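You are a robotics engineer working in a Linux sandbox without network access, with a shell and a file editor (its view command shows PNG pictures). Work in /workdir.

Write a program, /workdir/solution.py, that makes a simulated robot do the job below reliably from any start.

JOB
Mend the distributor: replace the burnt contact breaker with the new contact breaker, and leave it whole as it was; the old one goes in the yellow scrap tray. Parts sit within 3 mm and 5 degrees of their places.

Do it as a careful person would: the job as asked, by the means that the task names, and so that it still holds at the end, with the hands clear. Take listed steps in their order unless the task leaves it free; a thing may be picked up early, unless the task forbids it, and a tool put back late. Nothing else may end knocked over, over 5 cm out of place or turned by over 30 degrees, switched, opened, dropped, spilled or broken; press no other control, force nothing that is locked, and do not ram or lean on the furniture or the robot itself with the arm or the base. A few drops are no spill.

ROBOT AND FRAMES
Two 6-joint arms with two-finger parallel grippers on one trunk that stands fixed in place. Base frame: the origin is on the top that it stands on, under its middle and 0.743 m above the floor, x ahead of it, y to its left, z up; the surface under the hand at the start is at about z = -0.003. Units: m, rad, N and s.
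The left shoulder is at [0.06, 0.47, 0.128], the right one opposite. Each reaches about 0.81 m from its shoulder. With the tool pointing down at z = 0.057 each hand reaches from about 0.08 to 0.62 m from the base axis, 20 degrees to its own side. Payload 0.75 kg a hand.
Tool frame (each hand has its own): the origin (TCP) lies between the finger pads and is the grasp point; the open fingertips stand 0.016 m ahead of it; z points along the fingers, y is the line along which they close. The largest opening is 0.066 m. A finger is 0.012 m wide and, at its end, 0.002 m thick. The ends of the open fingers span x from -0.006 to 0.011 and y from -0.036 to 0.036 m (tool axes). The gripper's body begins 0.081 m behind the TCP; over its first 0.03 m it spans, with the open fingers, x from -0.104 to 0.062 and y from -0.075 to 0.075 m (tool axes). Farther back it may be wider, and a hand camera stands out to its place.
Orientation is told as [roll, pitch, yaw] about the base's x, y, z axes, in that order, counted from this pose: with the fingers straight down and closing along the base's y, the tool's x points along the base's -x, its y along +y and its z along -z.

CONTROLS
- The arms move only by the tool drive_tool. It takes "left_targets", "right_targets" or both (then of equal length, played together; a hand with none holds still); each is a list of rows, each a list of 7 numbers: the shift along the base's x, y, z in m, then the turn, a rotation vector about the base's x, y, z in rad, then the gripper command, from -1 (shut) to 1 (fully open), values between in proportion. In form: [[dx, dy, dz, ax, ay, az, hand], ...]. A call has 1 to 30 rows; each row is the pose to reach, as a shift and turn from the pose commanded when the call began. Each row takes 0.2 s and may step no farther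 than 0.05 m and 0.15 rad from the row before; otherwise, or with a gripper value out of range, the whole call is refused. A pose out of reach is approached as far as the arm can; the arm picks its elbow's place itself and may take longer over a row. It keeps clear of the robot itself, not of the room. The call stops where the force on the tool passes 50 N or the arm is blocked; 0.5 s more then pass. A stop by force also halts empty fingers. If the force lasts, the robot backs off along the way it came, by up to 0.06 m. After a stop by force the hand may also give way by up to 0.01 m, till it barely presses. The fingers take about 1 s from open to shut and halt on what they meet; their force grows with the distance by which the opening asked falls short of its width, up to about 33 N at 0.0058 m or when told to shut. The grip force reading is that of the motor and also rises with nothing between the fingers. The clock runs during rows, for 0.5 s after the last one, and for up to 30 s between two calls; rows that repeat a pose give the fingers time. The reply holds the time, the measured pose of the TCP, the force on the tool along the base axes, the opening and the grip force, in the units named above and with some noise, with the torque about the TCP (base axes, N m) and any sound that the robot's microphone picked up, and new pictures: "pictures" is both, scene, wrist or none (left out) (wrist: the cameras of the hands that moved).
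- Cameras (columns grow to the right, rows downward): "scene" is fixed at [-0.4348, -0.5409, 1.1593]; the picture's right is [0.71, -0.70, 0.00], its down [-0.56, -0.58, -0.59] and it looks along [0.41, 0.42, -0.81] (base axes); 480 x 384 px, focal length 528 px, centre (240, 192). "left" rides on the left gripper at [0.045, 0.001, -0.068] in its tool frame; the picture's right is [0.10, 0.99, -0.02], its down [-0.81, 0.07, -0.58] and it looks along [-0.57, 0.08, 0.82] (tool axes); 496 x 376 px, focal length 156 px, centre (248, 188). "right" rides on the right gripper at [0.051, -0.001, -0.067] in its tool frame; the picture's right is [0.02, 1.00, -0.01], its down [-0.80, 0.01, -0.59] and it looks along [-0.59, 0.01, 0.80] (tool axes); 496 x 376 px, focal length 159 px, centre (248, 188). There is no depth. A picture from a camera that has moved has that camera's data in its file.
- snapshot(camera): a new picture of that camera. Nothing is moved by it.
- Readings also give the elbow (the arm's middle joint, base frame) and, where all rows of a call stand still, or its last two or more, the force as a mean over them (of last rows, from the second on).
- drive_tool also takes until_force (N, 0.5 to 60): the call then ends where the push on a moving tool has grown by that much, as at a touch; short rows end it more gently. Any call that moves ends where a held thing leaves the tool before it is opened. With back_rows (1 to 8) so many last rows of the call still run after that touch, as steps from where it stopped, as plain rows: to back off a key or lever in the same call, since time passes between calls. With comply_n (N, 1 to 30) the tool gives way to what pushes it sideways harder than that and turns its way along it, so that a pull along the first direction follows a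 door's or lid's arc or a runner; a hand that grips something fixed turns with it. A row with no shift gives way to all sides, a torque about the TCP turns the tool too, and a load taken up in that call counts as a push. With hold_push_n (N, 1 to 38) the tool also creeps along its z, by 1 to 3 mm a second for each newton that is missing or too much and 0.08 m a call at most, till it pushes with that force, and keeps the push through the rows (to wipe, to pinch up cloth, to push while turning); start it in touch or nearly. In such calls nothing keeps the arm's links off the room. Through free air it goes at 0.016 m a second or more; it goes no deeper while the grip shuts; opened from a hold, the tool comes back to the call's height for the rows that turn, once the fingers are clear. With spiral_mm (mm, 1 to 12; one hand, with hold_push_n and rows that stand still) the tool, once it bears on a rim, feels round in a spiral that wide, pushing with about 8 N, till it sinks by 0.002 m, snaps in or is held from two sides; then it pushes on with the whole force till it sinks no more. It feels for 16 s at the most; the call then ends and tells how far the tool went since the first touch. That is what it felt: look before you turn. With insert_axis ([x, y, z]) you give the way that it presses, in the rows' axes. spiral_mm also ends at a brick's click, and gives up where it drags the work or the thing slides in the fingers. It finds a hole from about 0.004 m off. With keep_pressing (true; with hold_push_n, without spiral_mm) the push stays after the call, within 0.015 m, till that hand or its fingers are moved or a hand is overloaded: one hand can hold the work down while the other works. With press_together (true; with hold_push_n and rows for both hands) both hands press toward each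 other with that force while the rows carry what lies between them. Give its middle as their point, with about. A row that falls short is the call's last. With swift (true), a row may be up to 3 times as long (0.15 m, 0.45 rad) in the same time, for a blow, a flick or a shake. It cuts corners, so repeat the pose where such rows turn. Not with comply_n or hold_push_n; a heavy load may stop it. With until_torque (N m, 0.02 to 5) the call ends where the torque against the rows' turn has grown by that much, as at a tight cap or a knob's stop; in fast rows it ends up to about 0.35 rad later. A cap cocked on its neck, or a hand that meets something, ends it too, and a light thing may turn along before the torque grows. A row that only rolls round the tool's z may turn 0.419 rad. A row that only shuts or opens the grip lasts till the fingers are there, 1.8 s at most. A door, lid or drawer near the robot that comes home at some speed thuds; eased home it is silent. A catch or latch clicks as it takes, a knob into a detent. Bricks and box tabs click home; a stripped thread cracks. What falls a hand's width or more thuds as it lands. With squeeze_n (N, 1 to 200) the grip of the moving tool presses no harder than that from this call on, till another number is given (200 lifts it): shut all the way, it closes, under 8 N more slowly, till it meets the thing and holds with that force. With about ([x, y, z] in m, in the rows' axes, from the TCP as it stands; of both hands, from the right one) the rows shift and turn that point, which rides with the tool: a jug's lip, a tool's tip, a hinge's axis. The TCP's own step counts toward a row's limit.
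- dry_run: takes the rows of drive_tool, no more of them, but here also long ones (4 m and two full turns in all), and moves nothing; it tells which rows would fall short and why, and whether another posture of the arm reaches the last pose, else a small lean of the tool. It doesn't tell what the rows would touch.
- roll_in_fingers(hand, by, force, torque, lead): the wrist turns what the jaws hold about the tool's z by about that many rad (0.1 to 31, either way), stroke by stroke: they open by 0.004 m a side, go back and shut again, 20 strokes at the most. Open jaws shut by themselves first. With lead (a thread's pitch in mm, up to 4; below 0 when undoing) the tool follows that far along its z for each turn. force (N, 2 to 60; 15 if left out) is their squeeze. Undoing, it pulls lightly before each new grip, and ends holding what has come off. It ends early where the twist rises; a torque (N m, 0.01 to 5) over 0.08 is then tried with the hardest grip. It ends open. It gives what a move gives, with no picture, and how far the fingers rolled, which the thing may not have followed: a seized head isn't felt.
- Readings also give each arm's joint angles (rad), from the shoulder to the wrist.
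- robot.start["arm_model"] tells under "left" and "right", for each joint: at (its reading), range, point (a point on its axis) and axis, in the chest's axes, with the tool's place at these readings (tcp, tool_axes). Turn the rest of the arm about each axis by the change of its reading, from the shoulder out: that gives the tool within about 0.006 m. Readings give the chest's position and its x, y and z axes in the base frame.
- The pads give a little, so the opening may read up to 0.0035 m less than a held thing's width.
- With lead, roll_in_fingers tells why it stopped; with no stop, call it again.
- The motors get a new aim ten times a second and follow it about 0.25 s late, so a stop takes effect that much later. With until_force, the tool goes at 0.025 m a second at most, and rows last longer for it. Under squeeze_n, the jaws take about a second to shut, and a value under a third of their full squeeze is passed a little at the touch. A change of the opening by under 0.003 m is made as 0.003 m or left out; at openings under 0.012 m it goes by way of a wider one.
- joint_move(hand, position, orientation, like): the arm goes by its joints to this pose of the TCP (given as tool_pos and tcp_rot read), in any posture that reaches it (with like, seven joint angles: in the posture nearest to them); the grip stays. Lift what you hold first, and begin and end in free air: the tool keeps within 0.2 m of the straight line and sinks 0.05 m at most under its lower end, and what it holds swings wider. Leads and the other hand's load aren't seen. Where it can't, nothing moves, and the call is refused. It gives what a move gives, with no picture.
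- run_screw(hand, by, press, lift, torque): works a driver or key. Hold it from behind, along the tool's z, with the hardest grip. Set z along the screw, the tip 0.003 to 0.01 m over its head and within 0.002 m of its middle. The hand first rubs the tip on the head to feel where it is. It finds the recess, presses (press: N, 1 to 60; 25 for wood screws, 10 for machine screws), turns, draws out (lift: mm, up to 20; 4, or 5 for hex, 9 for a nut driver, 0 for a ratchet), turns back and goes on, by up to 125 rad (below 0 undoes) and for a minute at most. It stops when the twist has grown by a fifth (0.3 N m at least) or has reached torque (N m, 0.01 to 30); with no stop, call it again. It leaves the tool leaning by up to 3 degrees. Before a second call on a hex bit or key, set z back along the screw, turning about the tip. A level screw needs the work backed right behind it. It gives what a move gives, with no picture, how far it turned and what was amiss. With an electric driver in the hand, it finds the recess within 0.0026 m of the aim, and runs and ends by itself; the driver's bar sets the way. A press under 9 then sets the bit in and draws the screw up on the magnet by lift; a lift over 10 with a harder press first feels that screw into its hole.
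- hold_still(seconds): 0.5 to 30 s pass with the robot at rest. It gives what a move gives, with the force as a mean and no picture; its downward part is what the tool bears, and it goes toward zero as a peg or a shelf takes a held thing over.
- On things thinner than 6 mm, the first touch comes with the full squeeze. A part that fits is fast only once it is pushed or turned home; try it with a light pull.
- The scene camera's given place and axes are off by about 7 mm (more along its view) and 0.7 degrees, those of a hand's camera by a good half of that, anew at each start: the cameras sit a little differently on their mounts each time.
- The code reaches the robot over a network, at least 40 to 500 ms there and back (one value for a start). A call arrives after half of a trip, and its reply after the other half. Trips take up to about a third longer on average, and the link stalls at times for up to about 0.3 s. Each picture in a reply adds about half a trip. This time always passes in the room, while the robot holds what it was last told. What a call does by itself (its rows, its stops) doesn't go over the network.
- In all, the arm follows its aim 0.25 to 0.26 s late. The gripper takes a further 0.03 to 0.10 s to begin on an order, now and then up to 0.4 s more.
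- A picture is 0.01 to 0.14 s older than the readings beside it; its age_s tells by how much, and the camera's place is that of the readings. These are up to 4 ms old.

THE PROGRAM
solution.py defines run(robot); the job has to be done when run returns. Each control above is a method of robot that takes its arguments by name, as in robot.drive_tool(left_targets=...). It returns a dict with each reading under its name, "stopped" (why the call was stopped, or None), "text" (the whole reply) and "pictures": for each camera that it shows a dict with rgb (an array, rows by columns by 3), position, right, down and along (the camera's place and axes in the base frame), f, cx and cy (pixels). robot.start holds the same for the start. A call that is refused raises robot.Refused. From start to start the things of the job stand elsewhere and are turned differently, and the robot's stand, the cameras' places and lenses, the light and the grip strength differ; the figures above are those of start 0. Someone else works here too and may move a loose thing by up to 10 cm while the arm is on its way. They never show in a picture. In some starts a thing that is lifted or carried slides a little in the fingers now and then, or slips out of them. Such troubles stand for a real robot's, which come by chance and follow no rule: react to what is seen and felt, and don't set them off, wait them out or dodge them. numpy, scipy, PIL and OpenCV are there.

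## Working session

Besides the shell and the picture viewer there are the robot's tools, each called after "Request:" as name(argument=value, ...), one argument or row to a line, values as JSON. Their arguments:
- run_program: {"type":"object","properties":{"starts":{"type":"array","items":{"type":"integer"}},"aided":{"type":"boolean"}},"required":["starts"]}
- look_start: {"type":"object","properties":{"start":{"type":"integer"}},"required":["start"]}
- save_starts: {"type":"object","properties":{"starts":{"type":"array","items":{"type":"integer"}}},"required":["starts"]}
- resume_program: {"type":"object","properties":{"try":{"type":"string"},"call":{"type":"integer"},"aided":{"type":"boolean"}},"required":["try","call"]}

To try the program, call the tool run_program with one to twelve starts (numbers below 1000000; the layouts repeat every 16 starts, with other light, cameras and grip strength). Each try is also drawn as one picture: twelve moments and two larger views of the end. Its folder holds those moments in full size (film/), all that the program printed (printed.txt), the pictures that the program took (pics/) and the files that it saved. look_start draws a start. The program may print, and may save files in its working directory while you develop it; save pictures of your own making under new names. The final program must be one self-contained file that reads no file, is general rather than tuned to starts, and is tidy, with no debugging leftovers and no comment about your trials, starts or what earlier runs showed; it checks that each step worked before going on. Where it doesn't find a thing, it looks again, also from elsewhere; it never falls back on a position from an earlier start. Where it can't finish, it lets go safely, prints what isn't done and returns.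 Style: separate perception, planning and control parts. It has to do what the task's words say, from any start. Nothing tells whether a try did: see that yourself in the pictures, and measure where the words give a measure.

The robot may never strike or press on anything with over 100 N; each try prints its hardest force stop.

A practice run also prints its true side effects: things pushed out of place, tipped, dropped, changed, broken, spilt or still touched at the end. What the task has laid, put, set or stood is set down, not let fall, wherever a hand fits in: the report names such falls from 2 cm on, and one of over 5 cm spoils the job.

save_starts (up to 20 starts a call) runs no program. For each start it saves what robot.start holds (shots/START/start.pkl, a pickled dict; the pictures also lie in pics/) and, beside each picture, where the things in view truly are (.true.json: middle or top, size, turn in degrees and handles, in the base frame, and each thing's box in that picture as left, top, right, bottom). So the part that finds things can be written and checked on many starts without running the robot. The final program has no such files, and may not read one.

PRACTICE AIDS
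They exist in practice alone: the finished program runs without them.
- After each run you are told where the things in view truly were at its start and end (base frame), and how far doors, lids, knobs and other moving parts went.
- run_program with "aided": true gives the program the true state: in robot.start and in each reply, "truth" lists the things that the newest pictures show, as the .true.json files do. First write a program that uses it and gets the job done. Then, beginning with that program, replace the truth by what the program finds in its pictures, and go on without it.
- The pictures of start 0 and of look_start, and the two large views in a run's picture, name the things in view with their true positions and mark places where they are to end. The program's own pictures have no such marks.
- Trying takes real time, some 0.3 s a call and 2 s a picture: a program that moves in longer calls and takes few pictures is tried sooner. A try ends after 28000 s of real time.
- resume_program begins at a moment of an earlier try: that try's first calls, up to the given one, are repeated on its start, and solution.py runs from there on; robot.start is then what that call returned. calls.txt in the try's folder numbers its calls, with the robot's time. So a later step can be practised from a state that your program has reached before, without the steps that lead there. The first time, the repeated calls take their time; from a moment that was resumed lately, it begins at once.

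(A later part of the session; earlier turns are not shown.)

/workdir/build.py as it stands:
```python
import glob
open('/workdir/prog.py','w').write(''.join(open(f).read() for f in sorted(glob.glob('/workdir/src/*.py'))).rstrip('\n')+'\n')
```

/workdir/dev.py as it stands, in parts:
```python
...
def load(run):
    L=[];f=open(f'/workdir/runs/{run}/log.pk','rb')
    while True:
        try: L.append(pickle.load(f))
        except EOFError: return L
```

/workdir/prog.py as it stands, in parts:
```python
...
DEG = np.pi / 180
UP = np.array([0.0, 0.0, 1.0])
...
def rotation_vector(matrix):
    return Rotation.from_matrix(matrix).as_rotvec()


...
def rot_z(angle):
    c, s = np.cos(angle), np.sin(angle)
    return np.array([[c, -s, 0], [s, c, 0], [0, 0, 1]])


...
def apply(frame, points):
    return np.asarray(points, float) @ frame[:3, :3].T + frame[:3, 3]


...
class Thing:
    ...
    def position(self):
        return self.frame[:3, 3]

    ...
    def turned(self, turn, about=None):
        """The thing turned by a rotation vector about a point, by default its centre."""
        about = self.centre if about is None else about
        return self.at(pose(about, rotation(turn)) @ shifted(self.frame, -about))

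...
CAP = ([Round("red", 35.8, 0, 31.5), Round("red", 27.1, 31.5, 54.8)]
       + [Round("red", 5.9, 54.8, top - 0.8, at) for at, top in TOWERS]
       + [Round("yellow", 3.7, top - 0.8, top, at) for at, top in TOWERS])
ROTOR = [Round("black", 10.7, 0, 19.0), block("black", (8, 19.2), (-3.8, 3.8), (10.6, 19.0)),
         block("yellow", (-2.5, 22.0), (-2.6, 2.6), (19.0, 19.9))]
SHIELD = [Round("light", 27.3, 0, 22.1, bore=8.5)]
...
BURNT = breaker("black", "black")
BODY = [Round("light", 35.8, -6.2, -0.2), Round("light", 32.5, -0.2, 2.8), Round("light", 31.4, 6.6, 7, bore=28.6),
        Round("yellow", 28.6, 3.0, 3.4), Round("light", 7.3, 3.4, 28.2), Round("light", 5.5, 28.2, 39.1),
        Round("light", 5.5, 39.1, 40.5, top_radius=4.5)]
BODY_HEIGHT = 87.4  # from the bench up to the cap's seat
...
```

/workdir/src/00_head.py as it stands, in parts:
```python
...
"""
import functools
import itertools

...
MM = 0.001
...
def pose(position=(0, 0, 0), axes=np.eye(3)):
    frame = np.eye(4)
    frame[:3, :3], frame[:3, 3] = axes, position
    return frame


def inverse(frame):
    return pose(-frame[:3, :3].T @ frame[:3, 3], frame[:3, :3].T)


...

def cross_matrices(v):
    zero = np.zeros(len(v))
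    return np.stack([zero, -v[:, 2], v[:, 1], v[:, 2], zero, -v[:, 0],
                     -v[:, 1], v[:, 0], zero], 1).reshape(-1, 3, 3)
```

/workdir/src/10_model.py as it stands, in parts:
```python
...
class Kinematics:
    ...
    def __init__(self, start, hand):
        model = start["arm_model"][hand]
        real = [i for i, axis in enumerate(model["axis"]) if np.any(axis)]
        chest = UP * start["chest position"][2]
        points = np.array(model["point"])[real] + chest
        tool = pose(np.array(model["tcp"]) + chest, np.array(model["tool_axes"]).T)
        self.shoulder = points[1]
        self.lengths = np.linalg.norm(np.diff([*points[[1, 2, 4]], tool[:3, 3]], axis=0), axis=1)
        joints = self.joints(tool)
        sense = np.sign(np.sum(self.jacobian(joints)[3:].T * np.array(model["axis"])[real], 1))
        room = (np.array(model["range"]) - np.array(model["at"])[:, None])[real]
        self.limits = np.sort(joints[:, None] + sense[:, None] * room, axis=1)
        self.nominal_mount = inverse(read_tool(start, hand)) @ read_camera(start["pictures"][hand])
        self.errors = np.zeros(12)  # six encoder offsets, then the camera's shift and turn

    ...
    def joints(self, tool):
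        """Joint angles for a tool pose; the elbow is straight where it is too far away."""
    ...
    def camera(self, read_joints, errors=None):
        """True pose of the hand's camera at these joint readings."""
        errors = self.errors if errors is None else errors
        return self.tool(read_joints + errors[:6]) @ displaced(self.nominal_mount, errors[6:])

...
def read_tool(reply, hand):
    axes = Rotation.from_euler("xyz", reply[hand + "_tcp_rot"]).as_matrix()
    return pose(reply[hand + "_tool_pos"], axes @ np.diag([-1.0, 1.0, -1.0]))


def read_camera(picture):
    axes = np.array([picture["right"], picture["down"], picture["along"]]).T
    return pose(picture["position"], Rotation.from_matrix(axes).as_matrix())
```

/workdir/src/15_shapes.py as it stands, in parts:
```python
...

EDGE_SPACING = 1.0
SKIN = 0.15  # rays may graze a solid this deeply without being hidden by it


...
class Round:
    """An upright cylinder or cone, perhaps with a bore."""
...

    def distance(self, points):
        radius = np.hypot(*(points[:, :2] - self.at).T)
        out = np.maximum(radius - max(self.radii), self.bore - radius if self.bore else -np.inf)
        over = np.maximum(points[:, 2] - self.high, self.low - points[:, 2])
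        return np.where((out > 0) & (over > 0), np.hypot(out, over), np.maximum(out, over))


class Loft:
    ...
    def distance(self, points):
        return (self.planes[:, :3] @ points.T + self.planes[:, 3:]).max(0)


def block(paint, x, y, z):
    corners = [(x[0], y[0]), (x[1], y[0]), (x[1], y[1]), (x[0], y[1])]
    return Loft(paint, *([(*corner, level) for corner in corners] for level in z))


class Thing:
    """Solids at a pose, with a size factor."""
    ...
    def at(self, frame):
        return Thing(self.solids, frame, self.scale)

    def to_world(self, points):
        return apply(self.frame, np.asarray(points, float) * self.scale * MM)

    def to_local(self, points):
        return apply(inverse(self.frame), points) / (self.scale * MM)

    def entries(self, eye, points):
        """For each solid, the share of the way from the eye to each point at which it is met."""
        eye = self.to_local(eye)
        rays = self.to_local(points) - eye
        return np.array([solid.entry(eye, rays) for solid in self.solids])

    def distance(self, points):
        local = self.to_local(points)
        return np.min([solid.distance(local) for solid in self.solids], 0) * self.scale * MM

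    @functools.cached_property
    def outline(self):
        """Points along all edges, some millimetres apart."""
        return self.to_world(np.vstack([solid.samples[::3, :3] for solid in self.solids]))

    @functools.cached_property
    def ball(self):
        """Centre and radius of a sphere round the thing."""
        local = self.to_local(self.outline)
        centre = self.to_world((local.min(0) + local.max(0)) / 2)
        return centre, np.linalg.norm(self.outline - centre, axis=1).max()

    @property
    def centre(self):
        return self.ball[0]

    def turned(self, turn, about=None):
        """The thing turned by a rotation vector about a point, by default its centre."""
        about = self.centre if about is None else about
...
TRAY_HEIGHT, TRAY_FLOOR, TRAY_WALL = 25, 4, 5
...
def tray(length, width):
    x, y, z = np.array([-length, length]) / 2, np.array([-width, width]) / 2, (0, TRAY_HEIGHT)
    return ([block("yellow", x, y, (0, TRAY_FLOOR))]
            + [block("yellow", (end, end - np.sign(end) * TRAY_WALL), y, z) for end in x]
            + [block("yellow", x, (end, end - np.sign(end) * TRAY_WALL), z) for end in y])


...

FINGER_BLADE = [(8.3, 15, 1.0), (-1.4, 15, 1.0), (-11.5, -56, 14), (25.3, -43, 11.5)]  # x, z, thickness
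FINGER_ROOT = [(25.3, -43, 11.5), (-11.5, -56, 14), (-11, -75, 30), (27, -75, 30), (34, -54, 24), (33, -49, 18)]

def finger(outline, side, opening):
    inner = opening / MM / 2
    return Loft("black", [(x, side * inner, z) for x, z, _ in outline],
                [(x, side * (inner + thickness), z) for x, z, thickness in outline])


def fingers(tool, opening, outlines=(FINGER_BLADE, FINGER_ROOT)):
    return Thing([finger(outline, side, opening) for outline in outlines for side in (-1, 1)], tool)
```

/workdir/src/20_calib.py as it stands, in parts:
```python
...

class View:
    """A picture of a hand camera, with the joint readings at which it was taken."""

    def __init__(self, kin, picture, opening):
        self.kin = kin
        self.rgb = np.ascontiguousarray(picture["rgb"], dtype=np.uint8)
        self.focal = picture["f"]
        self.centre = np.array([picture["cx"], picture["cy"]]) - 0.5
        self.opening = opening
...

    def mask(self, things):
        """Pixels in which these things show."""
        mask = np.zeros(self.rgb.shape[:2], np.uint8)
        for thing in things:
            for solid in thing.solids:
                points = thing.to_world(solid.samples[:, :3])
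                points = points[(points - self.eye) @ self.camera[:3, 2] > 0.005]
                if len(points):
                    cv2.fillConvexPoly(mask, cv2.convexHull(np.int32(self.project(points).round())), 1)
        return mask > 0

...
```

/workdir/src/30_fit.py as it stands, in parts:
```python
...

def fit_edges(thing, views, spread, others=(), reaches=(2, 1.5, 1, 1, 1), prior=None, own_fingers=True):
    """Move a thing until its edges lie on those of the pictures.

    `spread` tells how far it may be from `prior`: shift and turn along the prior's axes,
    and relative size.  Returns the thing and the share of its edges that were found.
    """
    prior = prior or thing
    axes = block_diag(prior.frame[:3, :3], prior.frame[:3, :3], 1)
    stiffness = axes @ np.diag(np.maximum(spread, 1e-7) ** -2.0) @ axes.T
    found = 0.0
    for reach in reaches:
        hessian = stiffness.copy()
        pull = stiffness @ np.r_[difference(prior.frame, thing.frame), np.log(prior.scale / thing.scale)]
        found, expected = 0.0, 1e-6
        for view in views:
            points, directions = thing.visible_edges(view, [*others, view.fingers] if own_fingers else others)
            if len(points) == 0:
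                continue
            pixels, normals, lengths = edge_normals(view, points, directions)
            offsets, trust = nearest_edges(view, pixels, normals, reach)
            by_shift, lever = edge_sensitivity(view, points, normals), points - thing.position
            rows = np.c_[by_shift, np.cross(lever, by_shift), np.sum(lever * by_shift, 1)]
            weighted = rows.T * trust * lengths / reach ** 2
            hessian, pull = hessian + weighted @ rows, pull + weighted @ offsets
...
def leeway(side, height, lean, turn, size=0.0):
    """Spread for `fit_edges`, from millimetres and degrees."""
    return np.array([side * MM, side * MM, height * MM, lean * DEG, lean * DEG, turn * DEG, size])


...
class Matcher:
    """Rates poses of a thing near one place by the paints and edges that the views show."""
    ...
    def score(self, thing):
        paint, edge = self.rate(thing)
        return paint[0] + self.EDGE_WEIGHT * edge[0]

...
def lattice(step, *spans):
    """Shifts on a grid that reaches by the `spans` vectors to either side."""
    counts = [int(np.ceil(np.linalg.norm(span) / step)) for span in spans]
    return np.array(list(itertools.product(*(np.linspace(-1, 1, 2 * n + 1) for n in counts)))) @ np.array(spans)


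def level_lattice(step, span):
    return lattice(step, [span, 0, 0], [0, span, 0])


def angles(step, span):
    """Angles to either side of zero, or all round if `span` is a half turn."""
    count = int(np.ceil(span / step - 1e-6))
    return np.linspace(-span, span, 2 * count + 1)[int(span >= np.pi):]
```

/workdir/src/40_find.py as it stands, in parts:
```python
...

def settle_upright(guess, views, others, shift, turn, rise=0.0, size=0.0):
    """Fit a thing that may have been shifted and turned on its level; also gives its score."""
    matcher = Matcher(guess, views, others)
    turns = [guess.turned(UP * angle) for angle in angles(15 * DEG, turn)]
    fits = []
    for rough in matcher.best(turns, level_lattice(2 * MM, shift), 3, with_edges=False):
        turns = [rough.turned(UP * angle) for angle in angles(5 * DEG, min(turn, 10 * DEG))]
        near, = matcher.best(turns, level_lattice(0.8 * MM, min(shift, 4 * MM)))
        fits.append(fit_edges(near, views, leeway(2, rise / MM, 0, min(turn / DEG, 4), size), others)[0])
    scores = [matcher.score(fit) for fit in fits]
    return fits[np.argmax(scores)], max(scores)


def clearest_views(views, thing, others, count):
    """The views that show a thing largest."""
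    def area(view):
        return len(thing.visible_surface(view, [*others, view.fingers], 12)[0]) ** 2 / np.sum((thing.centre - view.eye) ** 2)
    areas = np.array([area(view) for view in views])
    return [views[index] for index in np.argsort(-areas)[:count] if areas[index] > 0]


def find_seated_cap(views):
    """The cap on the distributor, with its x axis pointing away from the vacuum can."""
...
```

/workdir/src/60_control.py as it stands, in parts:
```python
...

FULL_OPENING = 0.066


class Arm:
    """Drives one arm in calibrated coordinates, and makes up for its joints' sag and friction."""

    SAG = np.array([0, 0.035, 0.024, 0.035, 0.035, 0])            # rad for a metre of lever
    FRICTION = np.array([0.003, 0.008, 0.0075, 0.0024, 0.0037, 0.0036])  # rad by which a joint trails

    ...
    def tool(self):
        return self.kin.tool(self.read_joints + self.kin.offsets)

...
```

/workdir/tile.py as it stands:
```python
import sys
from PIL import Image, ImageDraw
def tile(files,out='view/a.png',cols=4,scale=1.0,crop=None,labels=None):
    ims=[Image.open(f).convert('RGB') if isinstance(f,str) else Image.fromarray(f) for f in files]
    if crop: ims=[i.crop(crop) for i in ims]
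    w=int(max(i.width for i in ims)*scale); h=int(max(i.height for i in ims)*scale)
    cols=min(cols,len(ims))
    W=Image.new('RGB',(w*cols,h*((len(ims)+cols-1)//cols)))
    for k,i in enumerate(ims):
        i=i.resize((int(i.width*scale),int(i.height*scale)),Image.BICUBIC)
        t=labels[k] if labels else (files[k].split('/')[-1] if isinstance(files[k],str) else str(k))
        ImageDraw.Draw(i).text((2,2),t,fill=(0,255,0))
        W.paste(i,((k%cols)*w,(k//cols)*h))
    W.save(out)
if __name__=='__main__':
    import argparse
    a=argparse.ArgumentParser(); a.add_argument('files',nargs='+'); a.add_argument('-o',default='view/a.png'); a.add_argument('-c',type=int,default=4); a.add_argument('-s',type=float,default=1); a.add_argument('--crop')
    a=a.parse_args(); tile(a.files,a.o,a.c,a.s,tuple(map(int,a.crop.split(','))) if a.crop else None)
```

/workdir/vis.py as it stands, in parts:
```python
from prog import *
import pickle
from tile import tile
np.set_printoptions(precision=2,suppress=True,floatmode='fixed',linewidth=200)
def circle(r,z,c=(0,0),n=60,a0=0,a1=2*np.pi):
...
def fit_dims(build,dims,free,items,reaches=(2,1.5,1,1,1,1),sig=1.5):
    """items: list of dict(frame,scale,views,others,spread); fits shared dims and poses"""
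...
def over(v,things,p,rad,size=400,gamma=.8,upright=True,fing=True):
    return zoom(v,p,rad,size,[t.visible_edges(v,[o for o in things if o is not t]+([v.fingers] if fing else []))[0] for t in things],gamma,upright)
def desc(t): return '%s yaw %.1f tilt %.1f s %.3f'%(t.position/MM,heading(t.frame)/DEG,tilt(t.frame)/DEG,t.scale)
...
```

```bash
cd /workdir && python - <<'E'
p='src/00_head.py'; s=open(p).read()
s=s.replace("import functools\n","import collections\nimport dataclasses\nimport functools\n")
s=s.replace('''def cross_matrices''','''def level(angle):
    """The horizontal direction at this angle from the x axis."""
    return np.array([np.cos(angle), np.sin(angle), 0])


def cross_matrices''')
open(p,'w').write(s)

p='src/10_model.py'; s=open(p).read()
s=s.replace('''        self.nominal_mount = inverse(read_tool(start, hand)) @ read_camera(start["pictures"][hand])
''','''        picture = start["pictures"][hand]
        self.nominal_mount = inverse(read_tool(start, hand)) @ read_camera(picture)
        self.lens = picture["f"], np.array([picture["cx"], picture["cy"]]) - 0.5, np.array(picture["rgb"].shape[1::-1])
''')
open(p,'w').write(s)

p='src/15_shapes.py'; s=open(p).read()
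s=s.replace('''    @functools.cached_property
    def ball(self):
        """Centre and radius of a sphere round the thing."""
        local = self.to_local(self.outline)
        centre = self.to_world((local.min(0) + local.max(0)) / 2)
''','''    @functools.cached_property
    def bounds(self):
        """Lowest and highest coordinates, in the thing's own axes and units."""
        local = self.to_local(self.outline)
        return np.array([local.min(0), local.max(0)])

    @functools.cached_property
    def ball(self):
        """Centre and radius of a sphere round the thing."""
        centre = self.to_world(self.bounds.mean(0))
''')
s=s.replace('''    def distance(self, points):
        local = self.to_local(points)
        return np.min([solid.distance(local) for solid in self.solids], 0) * self.scale * MM
''','''    def gap(self, points):
        """Distance to the nearest of the points, or FAR if it is more than that."""
        local = self.to_local(points)
        local = local[np.all((local > self.bounds[0] - FAR / MM) & (local < self.bounds[1] + FAR / MM), 1)]
        if len(local) == 0:
            return FAR
        return min(FAR, *(solid.distance(local).min() * self.scale * MM for solid in self.solids))
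''')
s=s.replace("EDGE_SPACING = 1.0\n","EDGE_SPACING = 1.0\nFAR = 45 * MM\n")
s=s.replace('[block("yellow", x, y, (0, TRAY_FLOOR))]','[block("yellow", x, y, (-1, 0))]')
s=s.rstrip('\n')+'''


def jaws(opening):
    """The room that the fingers take."""
    blade = [(9, 15.5, 2), (-3, 15.5, 2), (-24, -52, 25), (31, -52, 25)]
    root = [(31, -52, 25), (-24, -52, 25), (-24, -77, 25), (31, -77, 25)]
    return fingers(pose(), opening, (blade, root))


PALM = [block("black", (-21, 21), (-75, 75), (-97, -77)), block("black", (-28, 28), (-28, 28), (-130, -97)),
        block("black", (-111, -28), (-24, 24), (-133, -97)), block("black", (36, 62), (-12, 12), (-90, -66)),
        Round("black", 40, -235, -130)]
FOREARM = [Round("black", 30, low, low + 30) for low in range(0, 300, 60)]
PAD_POINT = np.array([3.4, 0, 9]) * MM  # where the pads hold a thing, in the tool's axes
FINGERTIP = 15.5 * MM


'''
open(p,'w').write(s)

p='src/20_calib.py'; s=open(p).read()
a=s.index('class View:'); b=s.index('    def mask(self')
s=s[:a]+'''class Camera:
    """A hand's camera at certain joint readings."""

    def __init__(self, kin, read_joints, opening):
        self.kin, self.read_joints, self.opening = kin, read_joints, opening
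        self.focal, self.centre, self.size = kin.lens
        self.locate()

    def locate(self):
        """Take the camera's and the tool's pose from the present calibration."""
        self.camera = self.kin.camera(self.read_joints)
        self.tool = self.kin.tool(self.read_joints + self.kin.offsets)
        self.eye = self.camera[:3, 3]
        self.fingers = fingers(self.opening).at(self.tool)

    def project(self, points):
        local = (np.asarray(points) - self.eye) @ self.camera[:3, :3]
        return local[..., :2] / np.maximum(local[..., 2:], 1e-3) * self.focal + self.centre

    def contains(self, points, border=4):
        pixels = self.project(points)
        ahead = (np.asarray(points) - self.eye) @ self.camera[:3, 2] > 0.01
        return ahead & np.all((pixels > border) & (pixels < self.size - 1 - border), -1)

    def sees(self, points, things):
        """Which points lie in the picture and behind none of the things."""
        shown = self.contains(points)
        for thing in things:
            centre, radius = thing.ball
            rays = points - self.eye
            share = np.clip(rays @ (centre - self.eye) / np.sum(rays ** 2, 1), 0, 1)
            near = shown & (np.linalg.norm(self.eye + share[:, None] * rays - centre, axis=1) < radius)
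            if near.any():
                shown[near] = thing.entries(self.eye, points[near]).min(0) > 1
        return shown


class View(Camera):
    """A picture of a hand's camera."""

    def __init__(self, kin, picture, opening):
        super().__init__(kin, kin.joints(read_camera(picture) @ inverse(kin.nominal_mount)), opening)
        self.rgb = np.ascontiguousarray(picture["rgb"], dtype=np.uint8)

'''+s[b:]
open(p,'w').write(s)

p='src/15_shapes.py'; s=open(p).read()
s=s.replace('''def fingers(tool, opening, outlines=(FINGER_BLADE, FINGER_ROOT)):
    return Thing([finger(outline, side, opening) for outline in outlines for side in (-1, 1)], tool)
''','''@functools.lru_cache
def fingers(opening):
    """The fingers as they look, in the tool's axes."""
    return Thing([finger(outline, side, opening) for outline in FINGER_SEEN for side in (-1, 1)], pose())
''')
a=s.index('FINGER_BLADE ='); b=s.index('def finger(')
s=s[:a]+'''FULL_OPENING = 0.066
FINGER_SEEN = [[(8.3, 15, 1.0), (-1.4, 15, 1.0), (-11.5, -56, 14), (25.3, -43, 11.5)],  # x, z, thickness
               [(25.3, -43, 11.5), (-11.5, -56, 14), (-11, -75, 30), (27, -75, 30), (34, -54, 24), (33, -49, 18)]]
FINGER_HULL = [[(9, 15.5, 2), (-3, 15.5, 2), (-24, -52, 25), (31, -52, 25)],
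               [(31, -52, 25), (-24, -52, 25), (-24, -77, 25), (31, -77, 25)]]


'''+s[b:]
a=s.index('def jaws('); b=s.index('PALM =')
s=s[:a]+'''@functools.lru_cache
def jaws(opening):
    """The room that the fingers take, in the tool's axes."""
    return Thing([finger(outline, side, opening) for outline in FINGER_HULL for side in (-1, 1)], pose())


'''+s[b:]
open(p,'w').write(s)
E
python - <<'E'
p='/workdir/vis.py'; s=open(p).read()
s=s.replace("import pickle\n","import pickle\nView.size=np.array([496,376])\n",1)
open(p,'w').write(s)
E
cd /workdir && sed -i '/^FULL_OPENING = 0.066$/,+2d' src/60_control.py && python build.py && python - <<'E'
from vis import *
for f in ['008_start6/s1','008_start13/s1','009_start6/s2','010_start6/s3','011_start6/s4','012_start6/s5']:
    arms,k=pickle.load(open('runs/'+f+'.pkl','rb'))
    print(f,{a:(len(b) if hasattr(b,'__len__') else b) for a,b in k.items()})
E
```

```text
008_start6/s1 {'V0': 6, 'V1': 6, 'VH': 2, 'VC': 30, 'cloud': 276, 'truth': 8, 'cap': <prog.Thing object at 0x7f6d24ba2090>, 'table': np.float64(-0.0008363289978041959)}
008_start13/s1 {'V0': 6, 'V1': 6, 'VH': 2, 'VC': 30, 'cloud': 243, 'truth': 8, 'cap': <prog.Thing object at 0x7f6d24bdb530>, 'table': np.float64(-0.006869223747987423)}
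009_start6/s2 {'V2': 6, 'V3': 14, 'VH': 8, 'VT': 2, 'truth': 8, 'cap': <prog.Thing object at 0x7f6d24b68b30>, 'table': np.float64(-0.0008363289978041959)}
010_start6/s3 {'V': 3, 'VH': 4, 'VP': 6, 'G': 4, 'body': <prog.Thing object at 0x7f6d24bda150>, 'old': <prog.Thing object at 0x7f6d24bd9f70>, 'table': np.float64(-0.0008363289978041959), 'truth': 8}
011_start6/s4 {'VH': 8, 'VP': 6, 'VT': 8, 'G': 4, 'body': <prog.Thing object at 0x7f6d24b5aab0>, 'old': <prog.Thing object at 0x7f6d24b5b530>, 'table': np.float64(-0.0008363289978041959), 'truth': 8}
012_start6/s5 {'VH': 18, 'VG': 6, 'VT': 9, 'body': <prog.Thing object at 0x7f6d24bc4e90>, 'old': <prog.Thing object at 0x7f6d24bc5250>, 'table': np.float64(-0.0008363289978041959), 'truth': 8}
```

```bash
cd /workdir && python - <<'E'
p='src/40_find.py'; s=open(p).read()
a=s.index('def settle_upright'); b=s.index('def clearest_views')
s=s[:a]+'''def turns_of(thing, span, step=15 * DEG, about=None):
    """The thing turned about the vertical, by up to `span` either way."""
    return [thing.turned(UP * angle, thing.position if about is None else about) for angle in angles(step, span)]


def settle(guesses, views, others, shift, rise):
    """Fit a resting thing that is near one of the guesses; also gives its score."""
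    matcher = Matcher(guesses[0], views, others)
    fits = []
    for rough in matcher.best(guesses, level_lattice(2 * MM, shift), 3, with_edges=False):
        turn = 10 * DEG if len(guesses) > 1 else 0
        near, = matcher.best(turns_of(rough, turn, 5 * DEG), level_lattice(0.8 * MM, min(shift, 4 * MM)))
        fits.append(fit_edges(near, views, leeway(2, rise / MM, 0, 0.4 * turn / DEG), others)[0])
    scores = [matcher.score(fit) for fit in fits]
    return fits[np.argmax(scores)], max(scores)


def fit_in_hand(thing, view, others):
    """Fit a held thing, which may have slid and swung between the pads; also gives its score."""
    x, y, z = view.tool[:3, :3].T
    spread = np.array([2 * MM, 0.3 * MM, 2 * MM, 0.5 * DEG, 4 * DEG, 2 * DEG, 0])
    matcher = Matcher(thing, [view], others)
    swung = [thing.turned(y * angle, apply(view.tool, PAD_POINT)) for angle in angles(5 * DEG, 40 * DEG)]
    starts = [thing, *matcher.best(swung, lattice(MM, 10 * MM * x, 10 * MM * z), 2)]
    fits = [fit_edges(start, [view], spread, others, axes=view.tool[:3, :3])[0] for start in starts]
    scores = np.array([matcher.score(fit) for fit in fits])
    best = np.argmax(scores + [0.15, 0, 0])
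    return fits[best], scores[best]


'''+s[b:]
open(p,'w').write(s)
p='src/30_fit.py'; s=open(p).read()
s=s.replace('''def fit_edges(thing, views, spread, others=(), reaches=(2, 1.5, 1, 1, 1), prior=None, own_fingers=True):''','''def fit_edges(thing, views, spread, others=(), reaches=(2, 1.5, 1, 1, 1), axes=np.eye(3)):''')
s=s.replace('''    `spread` tells how far it may be from `prior`: shift and turn along the prior's axes,
    and relative size.  Returns the thing and the share of its edges that were found.
    """
    prior = prior or thing
    axes = block_diag(prior.frame[:3, :3], prior.frame[:3, :3], 1)
''','''    `spread` tells how far it may be off: shift and turn along `axes`, and relative size.
    Returns the thing and the share of its edges that were found.
    """
    prior, axes = thing, block_diag(axes, axes, 1)
''')
s=s.replace("[*others, view.fingers] if own_fingers else others","[*others, view.fingers]")
open(p,'w').write(s)
E
python build.py; cat > t15.py <<'E'
from vis import *
import time
def ld(f):
    arms,k=pickle.load(open('runs/'+f+'.pkl','rb'))
    for b in k.values():
        if isinstance(b,list):
            for v in b:
                if isinstance(v,View): v.locate()
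    return k
zs=[]
for f in ['008_start6/s1','008_start13/s1']:
    k=ld(f); cap=find_seated_cap(k['VC']); print(desc(cap))
    cap,_=fit_edges(cap,k['V0'][::2]+k['VC'],leeway(3,3,.5,3,.02)); print(desc(cap),k['truth']['distributor cap']['size'][0]/.075)
    s=cap.scale; at=lambda S,p:Thing(S,pose(cap.to_world(p),cap.frame[:3,:3]),s)
    body=at(BODY,[0,0,0]); sh=at(SHIELD,[0,0,3.5]); ro=at(ROTOR,[0,0,28.3])
    for V in (k['V1'][::2],k['V1'][1::2]):
        t=time.time(); r,sc=settle(turns_of(ro,np.pi),V,[body,sh],.001,.001); print('rotor',cap.to_local(r.position),desc(r),sc,time.time()-t)
    zs+=[over(v,[r],r.centre,.03,250) for v in V]
    if 'start6' in f:
        k2=ld('009_start6/s2')
        for V in (k2['V2'][::2],k2['V2'][1::2]):
            r,sc=settle([sh],V,[body],.001,.001); print('shield',cap.to_local(r.position),desc(r),sc)
        zs+=[over(v,[r,body],r.centre,.05,250) for v in V]
        b0=at(BURNT,[.4,-14.6,3.5])
        for V in (k2['V3'][:6:2],k2['V3'][1:7:2],ld('010_start6/s3')['V']):
            r,sc=settle(turns_of(b0,np.pi,about=cap.position),V,[body],.002,.001); print('burnt',cap.to_local(r.position),desc(r),sc)
        zs+=[over(v,[r,body],r.centre,.03,250) for v in V]
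        k5=ld('012_start6/s5'); T=ld('011_start6/s4')['truth']; floor=cap.position[2]-BODY_HEIGHT*MM*s
        for i,(n,S,tn) in enumerate([('dust shield',SHIELD,0),('rotor arm',ROTOR,np.pi),('distributor cap',CAP,np.pi/4)]):
            V=k5['VT'][3*i:3*i+3]; g=Thing(S,pose([*T[n]['centre'][:2],floor],rot_z(T[n]['yaw']*DEG)),s); t=time.time()
            r,sc=settle(turns_of(g,tn),V,[],.012,.003); print(n,(r.position-g.position)/MM,desc(r),T[n]['yaw'],sc,time.time()-t)
            zs+=[over(v,[r],r.centre,r.ball[1]*1.2,250) for v in V]
tile(zs,'view/a.png',7)
tile([v.rgb[:260,110:390] for v in k5['VH']],'view/b.png',6)
E
python t15.py
```

```text
[143.43  59.01  97.54] yaw -89.9 tilt 0.0 s 1.117
[143.74  58.95  97.51] yaw -90.0 tilt 0.4 s 1.119 1.12
rotor [-0.12  0.20 27.94] [143.77  59.14 128.76] yaw -89.9 tilt 0.4 s 1.119 2.668236022156411 0.366896390914917
rotor [-0.24  0.25 27.79] [143.82  59.27 128.60] yaw -90.2 tilt 0.4 s 1.119 2.5317403519333066 0.3667874336242676
shield [-0.08  0.20  2.91] [143.94  59.05 100.77] yaw -90.0 tilt 0.4 s 1.119 2.491355137348771
shield [-0.03  0.27  2.74] [144.02  58.99 100.57] yaw -90.0 tilt 0.4 s 1.119 2.553893931650045
burnt [  0.37 -14.07   2.52] [127.98  58.53 100.22] yaw -89.7 tilt 0.4 s 1.119 1.5976101745639353
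burnt [  0.44 -14.37   3.13] [127.64  58.45 100.91] yaw -89.4 tilt 0.4 s 1.119 1.693070490948346
burnt [  0.85 -14.73   2.65] [127.24  57.99 100.37] yaw -90.2 tilt 0.4 s 1.119 1.878982720999161
dust shield [ 0.09  1.71 -2.45] [ 20.09 282.71  -2.70] yaw -90.0 tilt 0.0 s 1.119 -90.0 3.263111780232722 0.11182737350463867
rotor arm [ 1.59  7.98 -2.28] [ 30.59 193.98  -2.53] yaw -89.8 tilt 0.0 s 1.119 -90.0 2.7614165861309683 0.39051246643066406
distributor cap [ 0.42  2.88 -0.92] [126.42 270.88  -1.17] yaw -90.1 tilt 0.0 s 1.119 -91.0 2.615422793560736 0.6582825183868408
[138.96  71.40  84.28] yaw -94.7 tilt 0.0 s 1.026
[138.71  71.14  84.13] yaw -94.9 tilt 0.3 s 1.028 1.0266666666666666
rotor [ 0.25  0.06 27.31] [138.87  70.94 112.19] yaw -94.5 tilt 0.3 s 1.028 2.6755774550887783 0.3688223361968994
rotor [ 0.25 -0.02 27.40] [138.79  70.95 112.29] yaw -94.6 tilt 0.3 s 1.028 2.4512322425961863 0.3759772777557373
```

View /workdir/view/a.png

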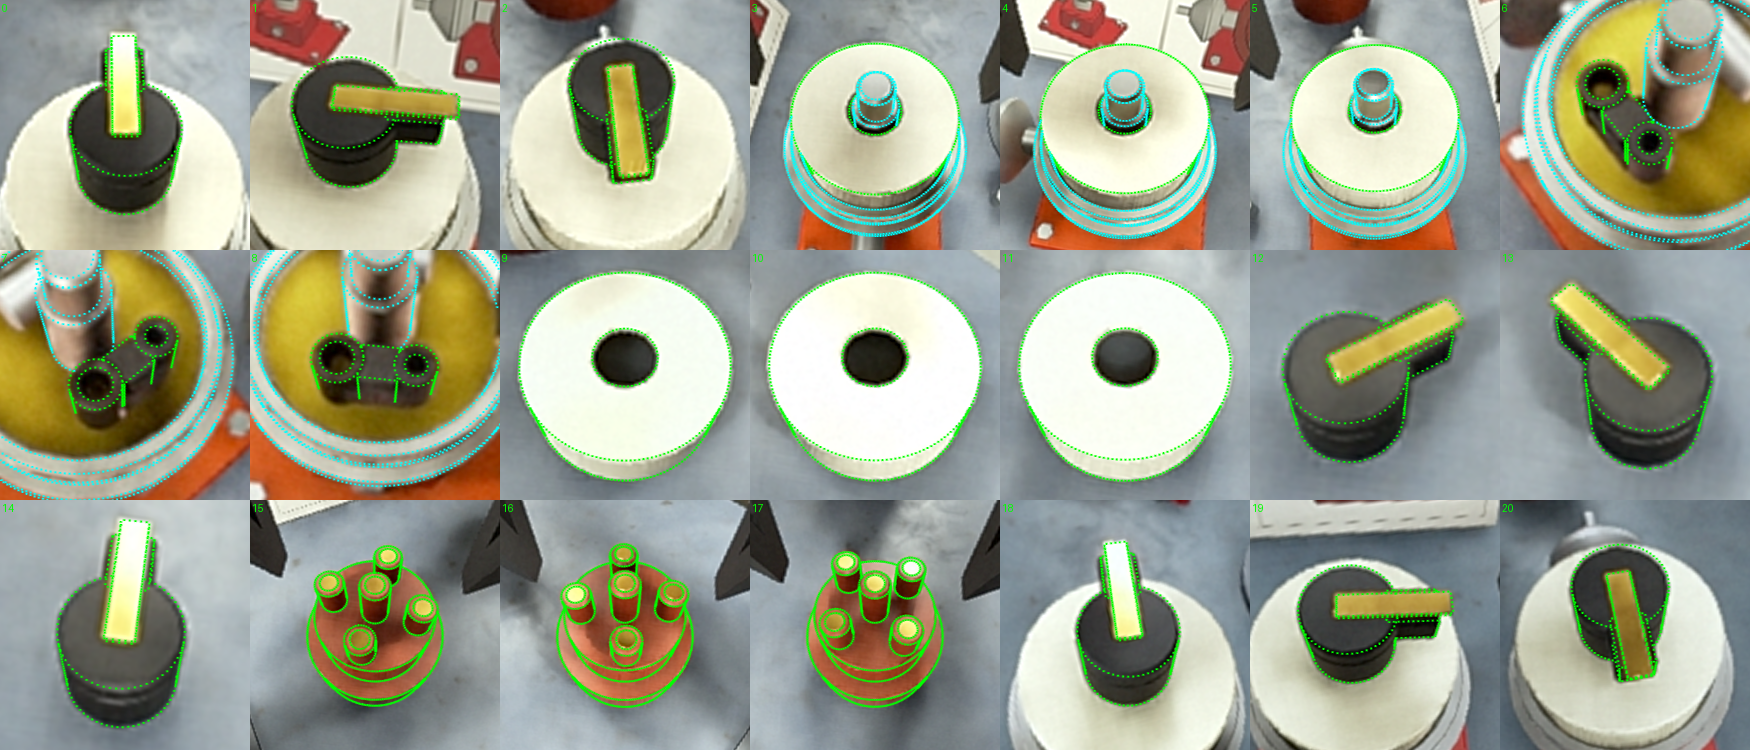

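View /workdir/view/b.png

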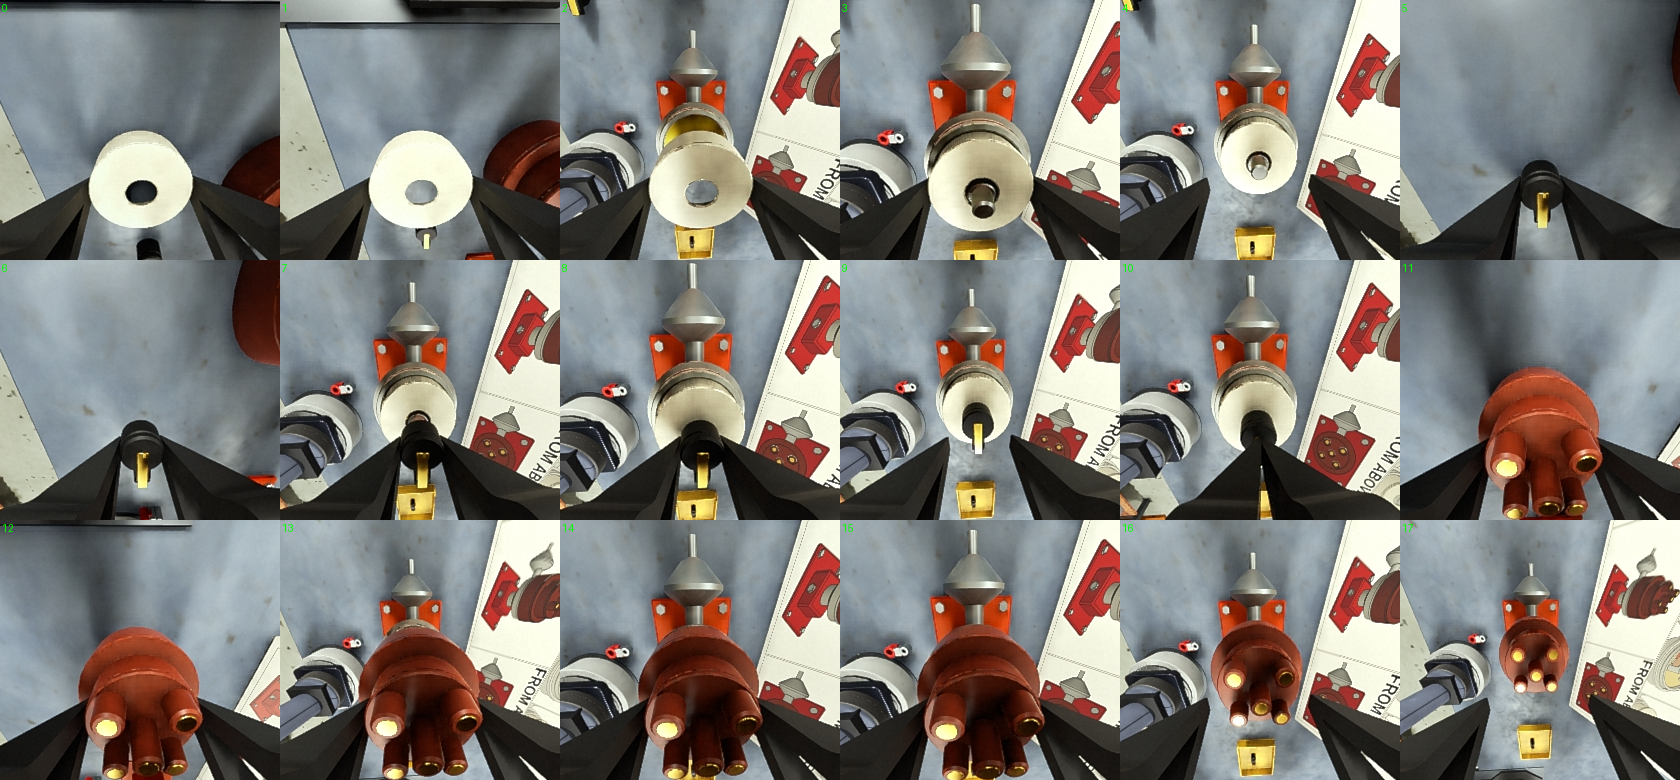

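```bash
cd /workdir && cat >> vis.py <<'E'
def ld(f):
    arms,k=pickle.load(open('runs/'+f+'.pkl','rb'))
    for b in k.values():
        if isinstance(b,list):
            for v in b:
                if isinstance(v,View): v.locate()
    return k
E
cat > t16.py <<'E'
from vis import *
import time
k=ld('008_start6/s1'); cap=find_seated_cap(k['VC']); cap,_=fit_edges(cap,k['V0']+k['VC'],leeway(3,3,.5,3,.02))
s=cap.scale; at=lambda S,p:Thing(S,pose(cap.to_world(p),cap.frame[:3,:3]),s)
k2=ld('009_start6/s2'); k5=ld('012_start6/s5')
body=at(BODY,[0,0,0]); b,_=fit_edges(body,k2['V3'],leeway(1,1,.3,0)); print('body',cap.to_local(b.position),desc(b))
sh=at(SHIELD,[0,0,3]); ro=at(ROTOR,[0,0,27.8]); R=rot_z(-np.pi/2)
its=[dict(frame=sh.frame,scale=s,views=k2['V2'],others=[b],spread=leeway(2,2,.3,0)),dict(frame=pose([.0201,.2827,-.0027],R),scale=s,views=k5['VT'][:3]+k5['VH'][:1],spread=leeway(2,2,.3,0))]
its[1]['views']=k5['VT'][:3]
fit_dims(lambda r,h,b:[Round('light',r,0,h,bore=b)],dict(r=27.3,h=22.1,b=8.5),['r','h','b'],its); print(cap.to_local(its[0]['frame'][:3,3]),its[1]['frame'][:3,3]/MM)
its=[dict(frame=ro.frame,scale=s,views=k['V1'],others=[b],spread=leeway(2,2,.3,2)),dict(frame=pose([.0306,.194,-.0025],R),scale=s,views=k5['VT'][3:6],spread=leeway(2,2,.3,2))]
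d=dict(r=10.7,h=19,a=19.2,w=3.8,l=10.6,s0=-2.5,s1=22,sw=2.6,t=.9)
fit_dims(lambda r,h,a,w,l,s0,s1,sw,t:[Round("black",r,0,h),block("black",(8,a),(-w,w),(l,h)),block("yellow",(s0,s1),(-sw,sw),(h,h+t))],d,list(d)[:-1],its); print(cap.to_local(its[0]['frame'][:3,3]),its[1]['frame'][:3,3]/MM)
zs=[]
for S,p,idx in ((SHIELD,[.0201,.2827,-.0027],[0,1,2,3]),(ROTOR,[.0306,.194,-.0025],[5,6,7,8]),(CAP,[.1264,.2709,-.0012],[11,12,13,14,15])):
    v=k5['VH'][idx[0]]; t=Thing(S,pose(p,R),s); t,sc=settle(turns_of(t,0 if S is SHIELD else .2),[v],[],.004,0)
    H=inverse(v.tool)@t.frame; print('planar',H[:3,3]/MM,rotation_vector(H[:3,:3]@np.diag([-1,1,-1]))/DEG,sc)
    for i in idx:
        v=k5['VH'][i]; t0=time.time(); f,sc=fit_in_hand(t.at(v.tool@H),v,[]); G=inverse(v.tool)@f.frame
        print('   ',i,G[:3,3]/MM,rotation_vector(G[:3,:3]@np.diag([-1,1,-1]))/DEG,'%.2f'%sc,cap.to_local(f.position),'%.1fs'%(time.time()-t0)); zs.append(over(v,[f],f.centre,f.ball[1]*1.3,330))
tile(zs,'view/a.png',5)
E
python t16.py
```

```text
body [-0.04  0.25 -0.16] [144.08  59.02  97.31] yaw -90.0 tilt 0.6 s 1.119Traceback (most recent call last):
  File "/workdir/t16.py", line 10, in <module>
    fit_dims(lambda r,h,b:[Round('light',r,0,h,bore=b)],dict(r=27.3,h=22.1,b=8.5),['r','h','b'],its); print(cap.to_local(its[0]['frame'][:3,3]),its[1]['frame'][:3,3]/MM)
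    ~~~~~~~~^^^^^^^^^^^^^^^^^^^^^^^^^^^^^^^^^^^^^^^^^^^^^^^^^^^^^^^^^^^^^^^^^^^^^^^^^^^^^^^^^^^^^^^^
  File "/workdir/vis.py", line 29, in fit_dims
    S=build(**dims); SD=[build(**{**dims,k:dims[k]+1e-6}) for k in free]
  File "/workdir/t16.py", line 10, in <lambda>
    fit_dims(lambda r,h,b:[Round('light',r,0,h,bore=b)],dict(r=27.3,h=22.1,b=8.5),['r','h','b'],its); print(cap.to_local(its[0]['frame'][:3,3]),its[1]['frame'][:3,3]/MM)
                           ~~~~~^^^^^^^^^^^^^^^^^^^^^^
  File "/workdir/prog.py", line 222, in __init__
    rims = [(self.radii[1], high), (bore, high)] + [(radius, low)] * (high - low > 1)
                                                   ~~~~~~~~~~~~~~~~^~~~~~~~~~~~~~~~~~
TypeError: can't multiply sequence by non-int of type 'numpy.bool'
```

View /workdir/view/a.png

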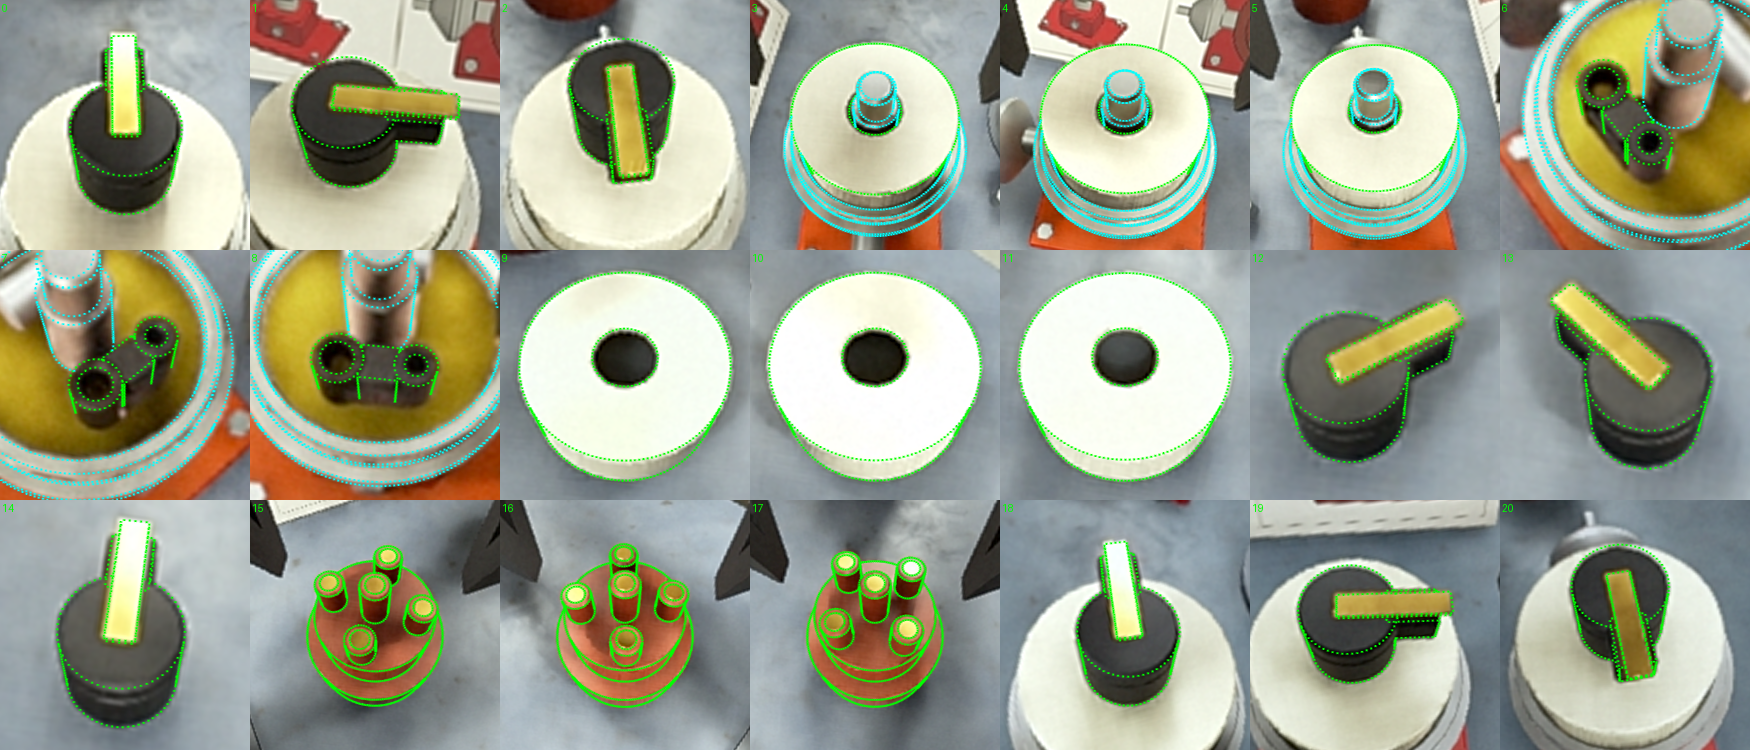

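```bash
cd /workdir && sed -i 's/\[(radius, low)\] \* (high - low > 1)/([(radius, low)] if high - low > 1 else [])/' src/15_shapes.py && python build.py && python t16.py
```

```text
body [-0.04  0.25 -0.16] [144.08  59.02  97.31] yaw -90.0 tilt 0.6 s 1.119
found 0.62 {'r': 27.52, 'h': 21.3, 'b': 8.71}
[-0.05  0.21  3.37] [ 20.23 282.27  -2.35]
found 0.61 {'r': 10.79, 'h': 18.71, 'a': 19.4, 'w': 2.91, 'l': 7.6, 's0': -2.31, 's1': 22.17, 'sw': 2.72, 't': 0.9}
[ 0.03  0.06 28.11] [ 30.54 193.76  -2.22]
planar [ 2.53  0.10 29.23] [ 0.16 -0.06  0.34] 3.1976688883601456
    0 [ 2.14  0.17 29.63] [-0.13 -1.62  0.22] 3.35 [-200.03 -110.11  -88.74] 0.2s
    1 [ 2.06  0.16 29.62] [-0.19 -2.10  0.14] 3.28 [-198.96 -110.27  -59.66] 0.2s
    2 [ 2.07  0.25 29.61] [-0.04 -1.07  0.28] 1.95 [ 0.79  0.31 49.52] 0.3s
    3 [ 1.09  0.15 28.45] [ 0.21 -6.55  0.44] 2.05 [1.06 0.61 5.41] 0.3s
planar [ 6.55  0.16 19.03] [ 0.01 -0.16  0.43] 2.3370982710945745
    5 [ 6.07  0.14 19.12] [-0.05 -2.51  0.44] 2.44 [-120.65 -101.18  -88.50] 0.2s
    6 [ 5.94  0.13 19.27] [-0.05 -2.51  0.38] 2.50 [-119.28 -100.50  -61.23] 0.2s
    7 [ 6.03  0.22 19.11] [ 0.12 -1.61  0.78] 2.25 [-1.80  0.16 48.31] 0.2s
    8 [ 6.16  0.15 19.00] [ 0.07 -2.03  0.24] 2.23 [-0.28  0.13 28.19] 0.2s
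planar [ 2.75 -0.07 55.15] [ 0.09 -0.13 -0.10] 2.447087527112738
    11 [ 2.54  0.29 55.04] [-0.27 -0.41 -0.20] 2.53 [-189.53  -15.79  -87.64] 0.4s
    12 [ 2.38  0.23 55.12] [-0.22 -0.49 -0.17] 2.48 [-187.82  -15.24  -59.38] 0.4s
    13 [ 2.23  0.24 55.14] [-0.23 -0.55 -0.25] 2.21 [ 0.56  0.55 54.96] 0.4s
    14 [ 3.00  0.18 55.15] [-0.17  0.43 -0.21] 2.17 [0.42 0.32 0.88] 0.4s
    15 [ 3.98  0.17 53.83] [-0.16  0.79 -0.21] 2.18 [0.24 0.50 0.10] 0.4s
```

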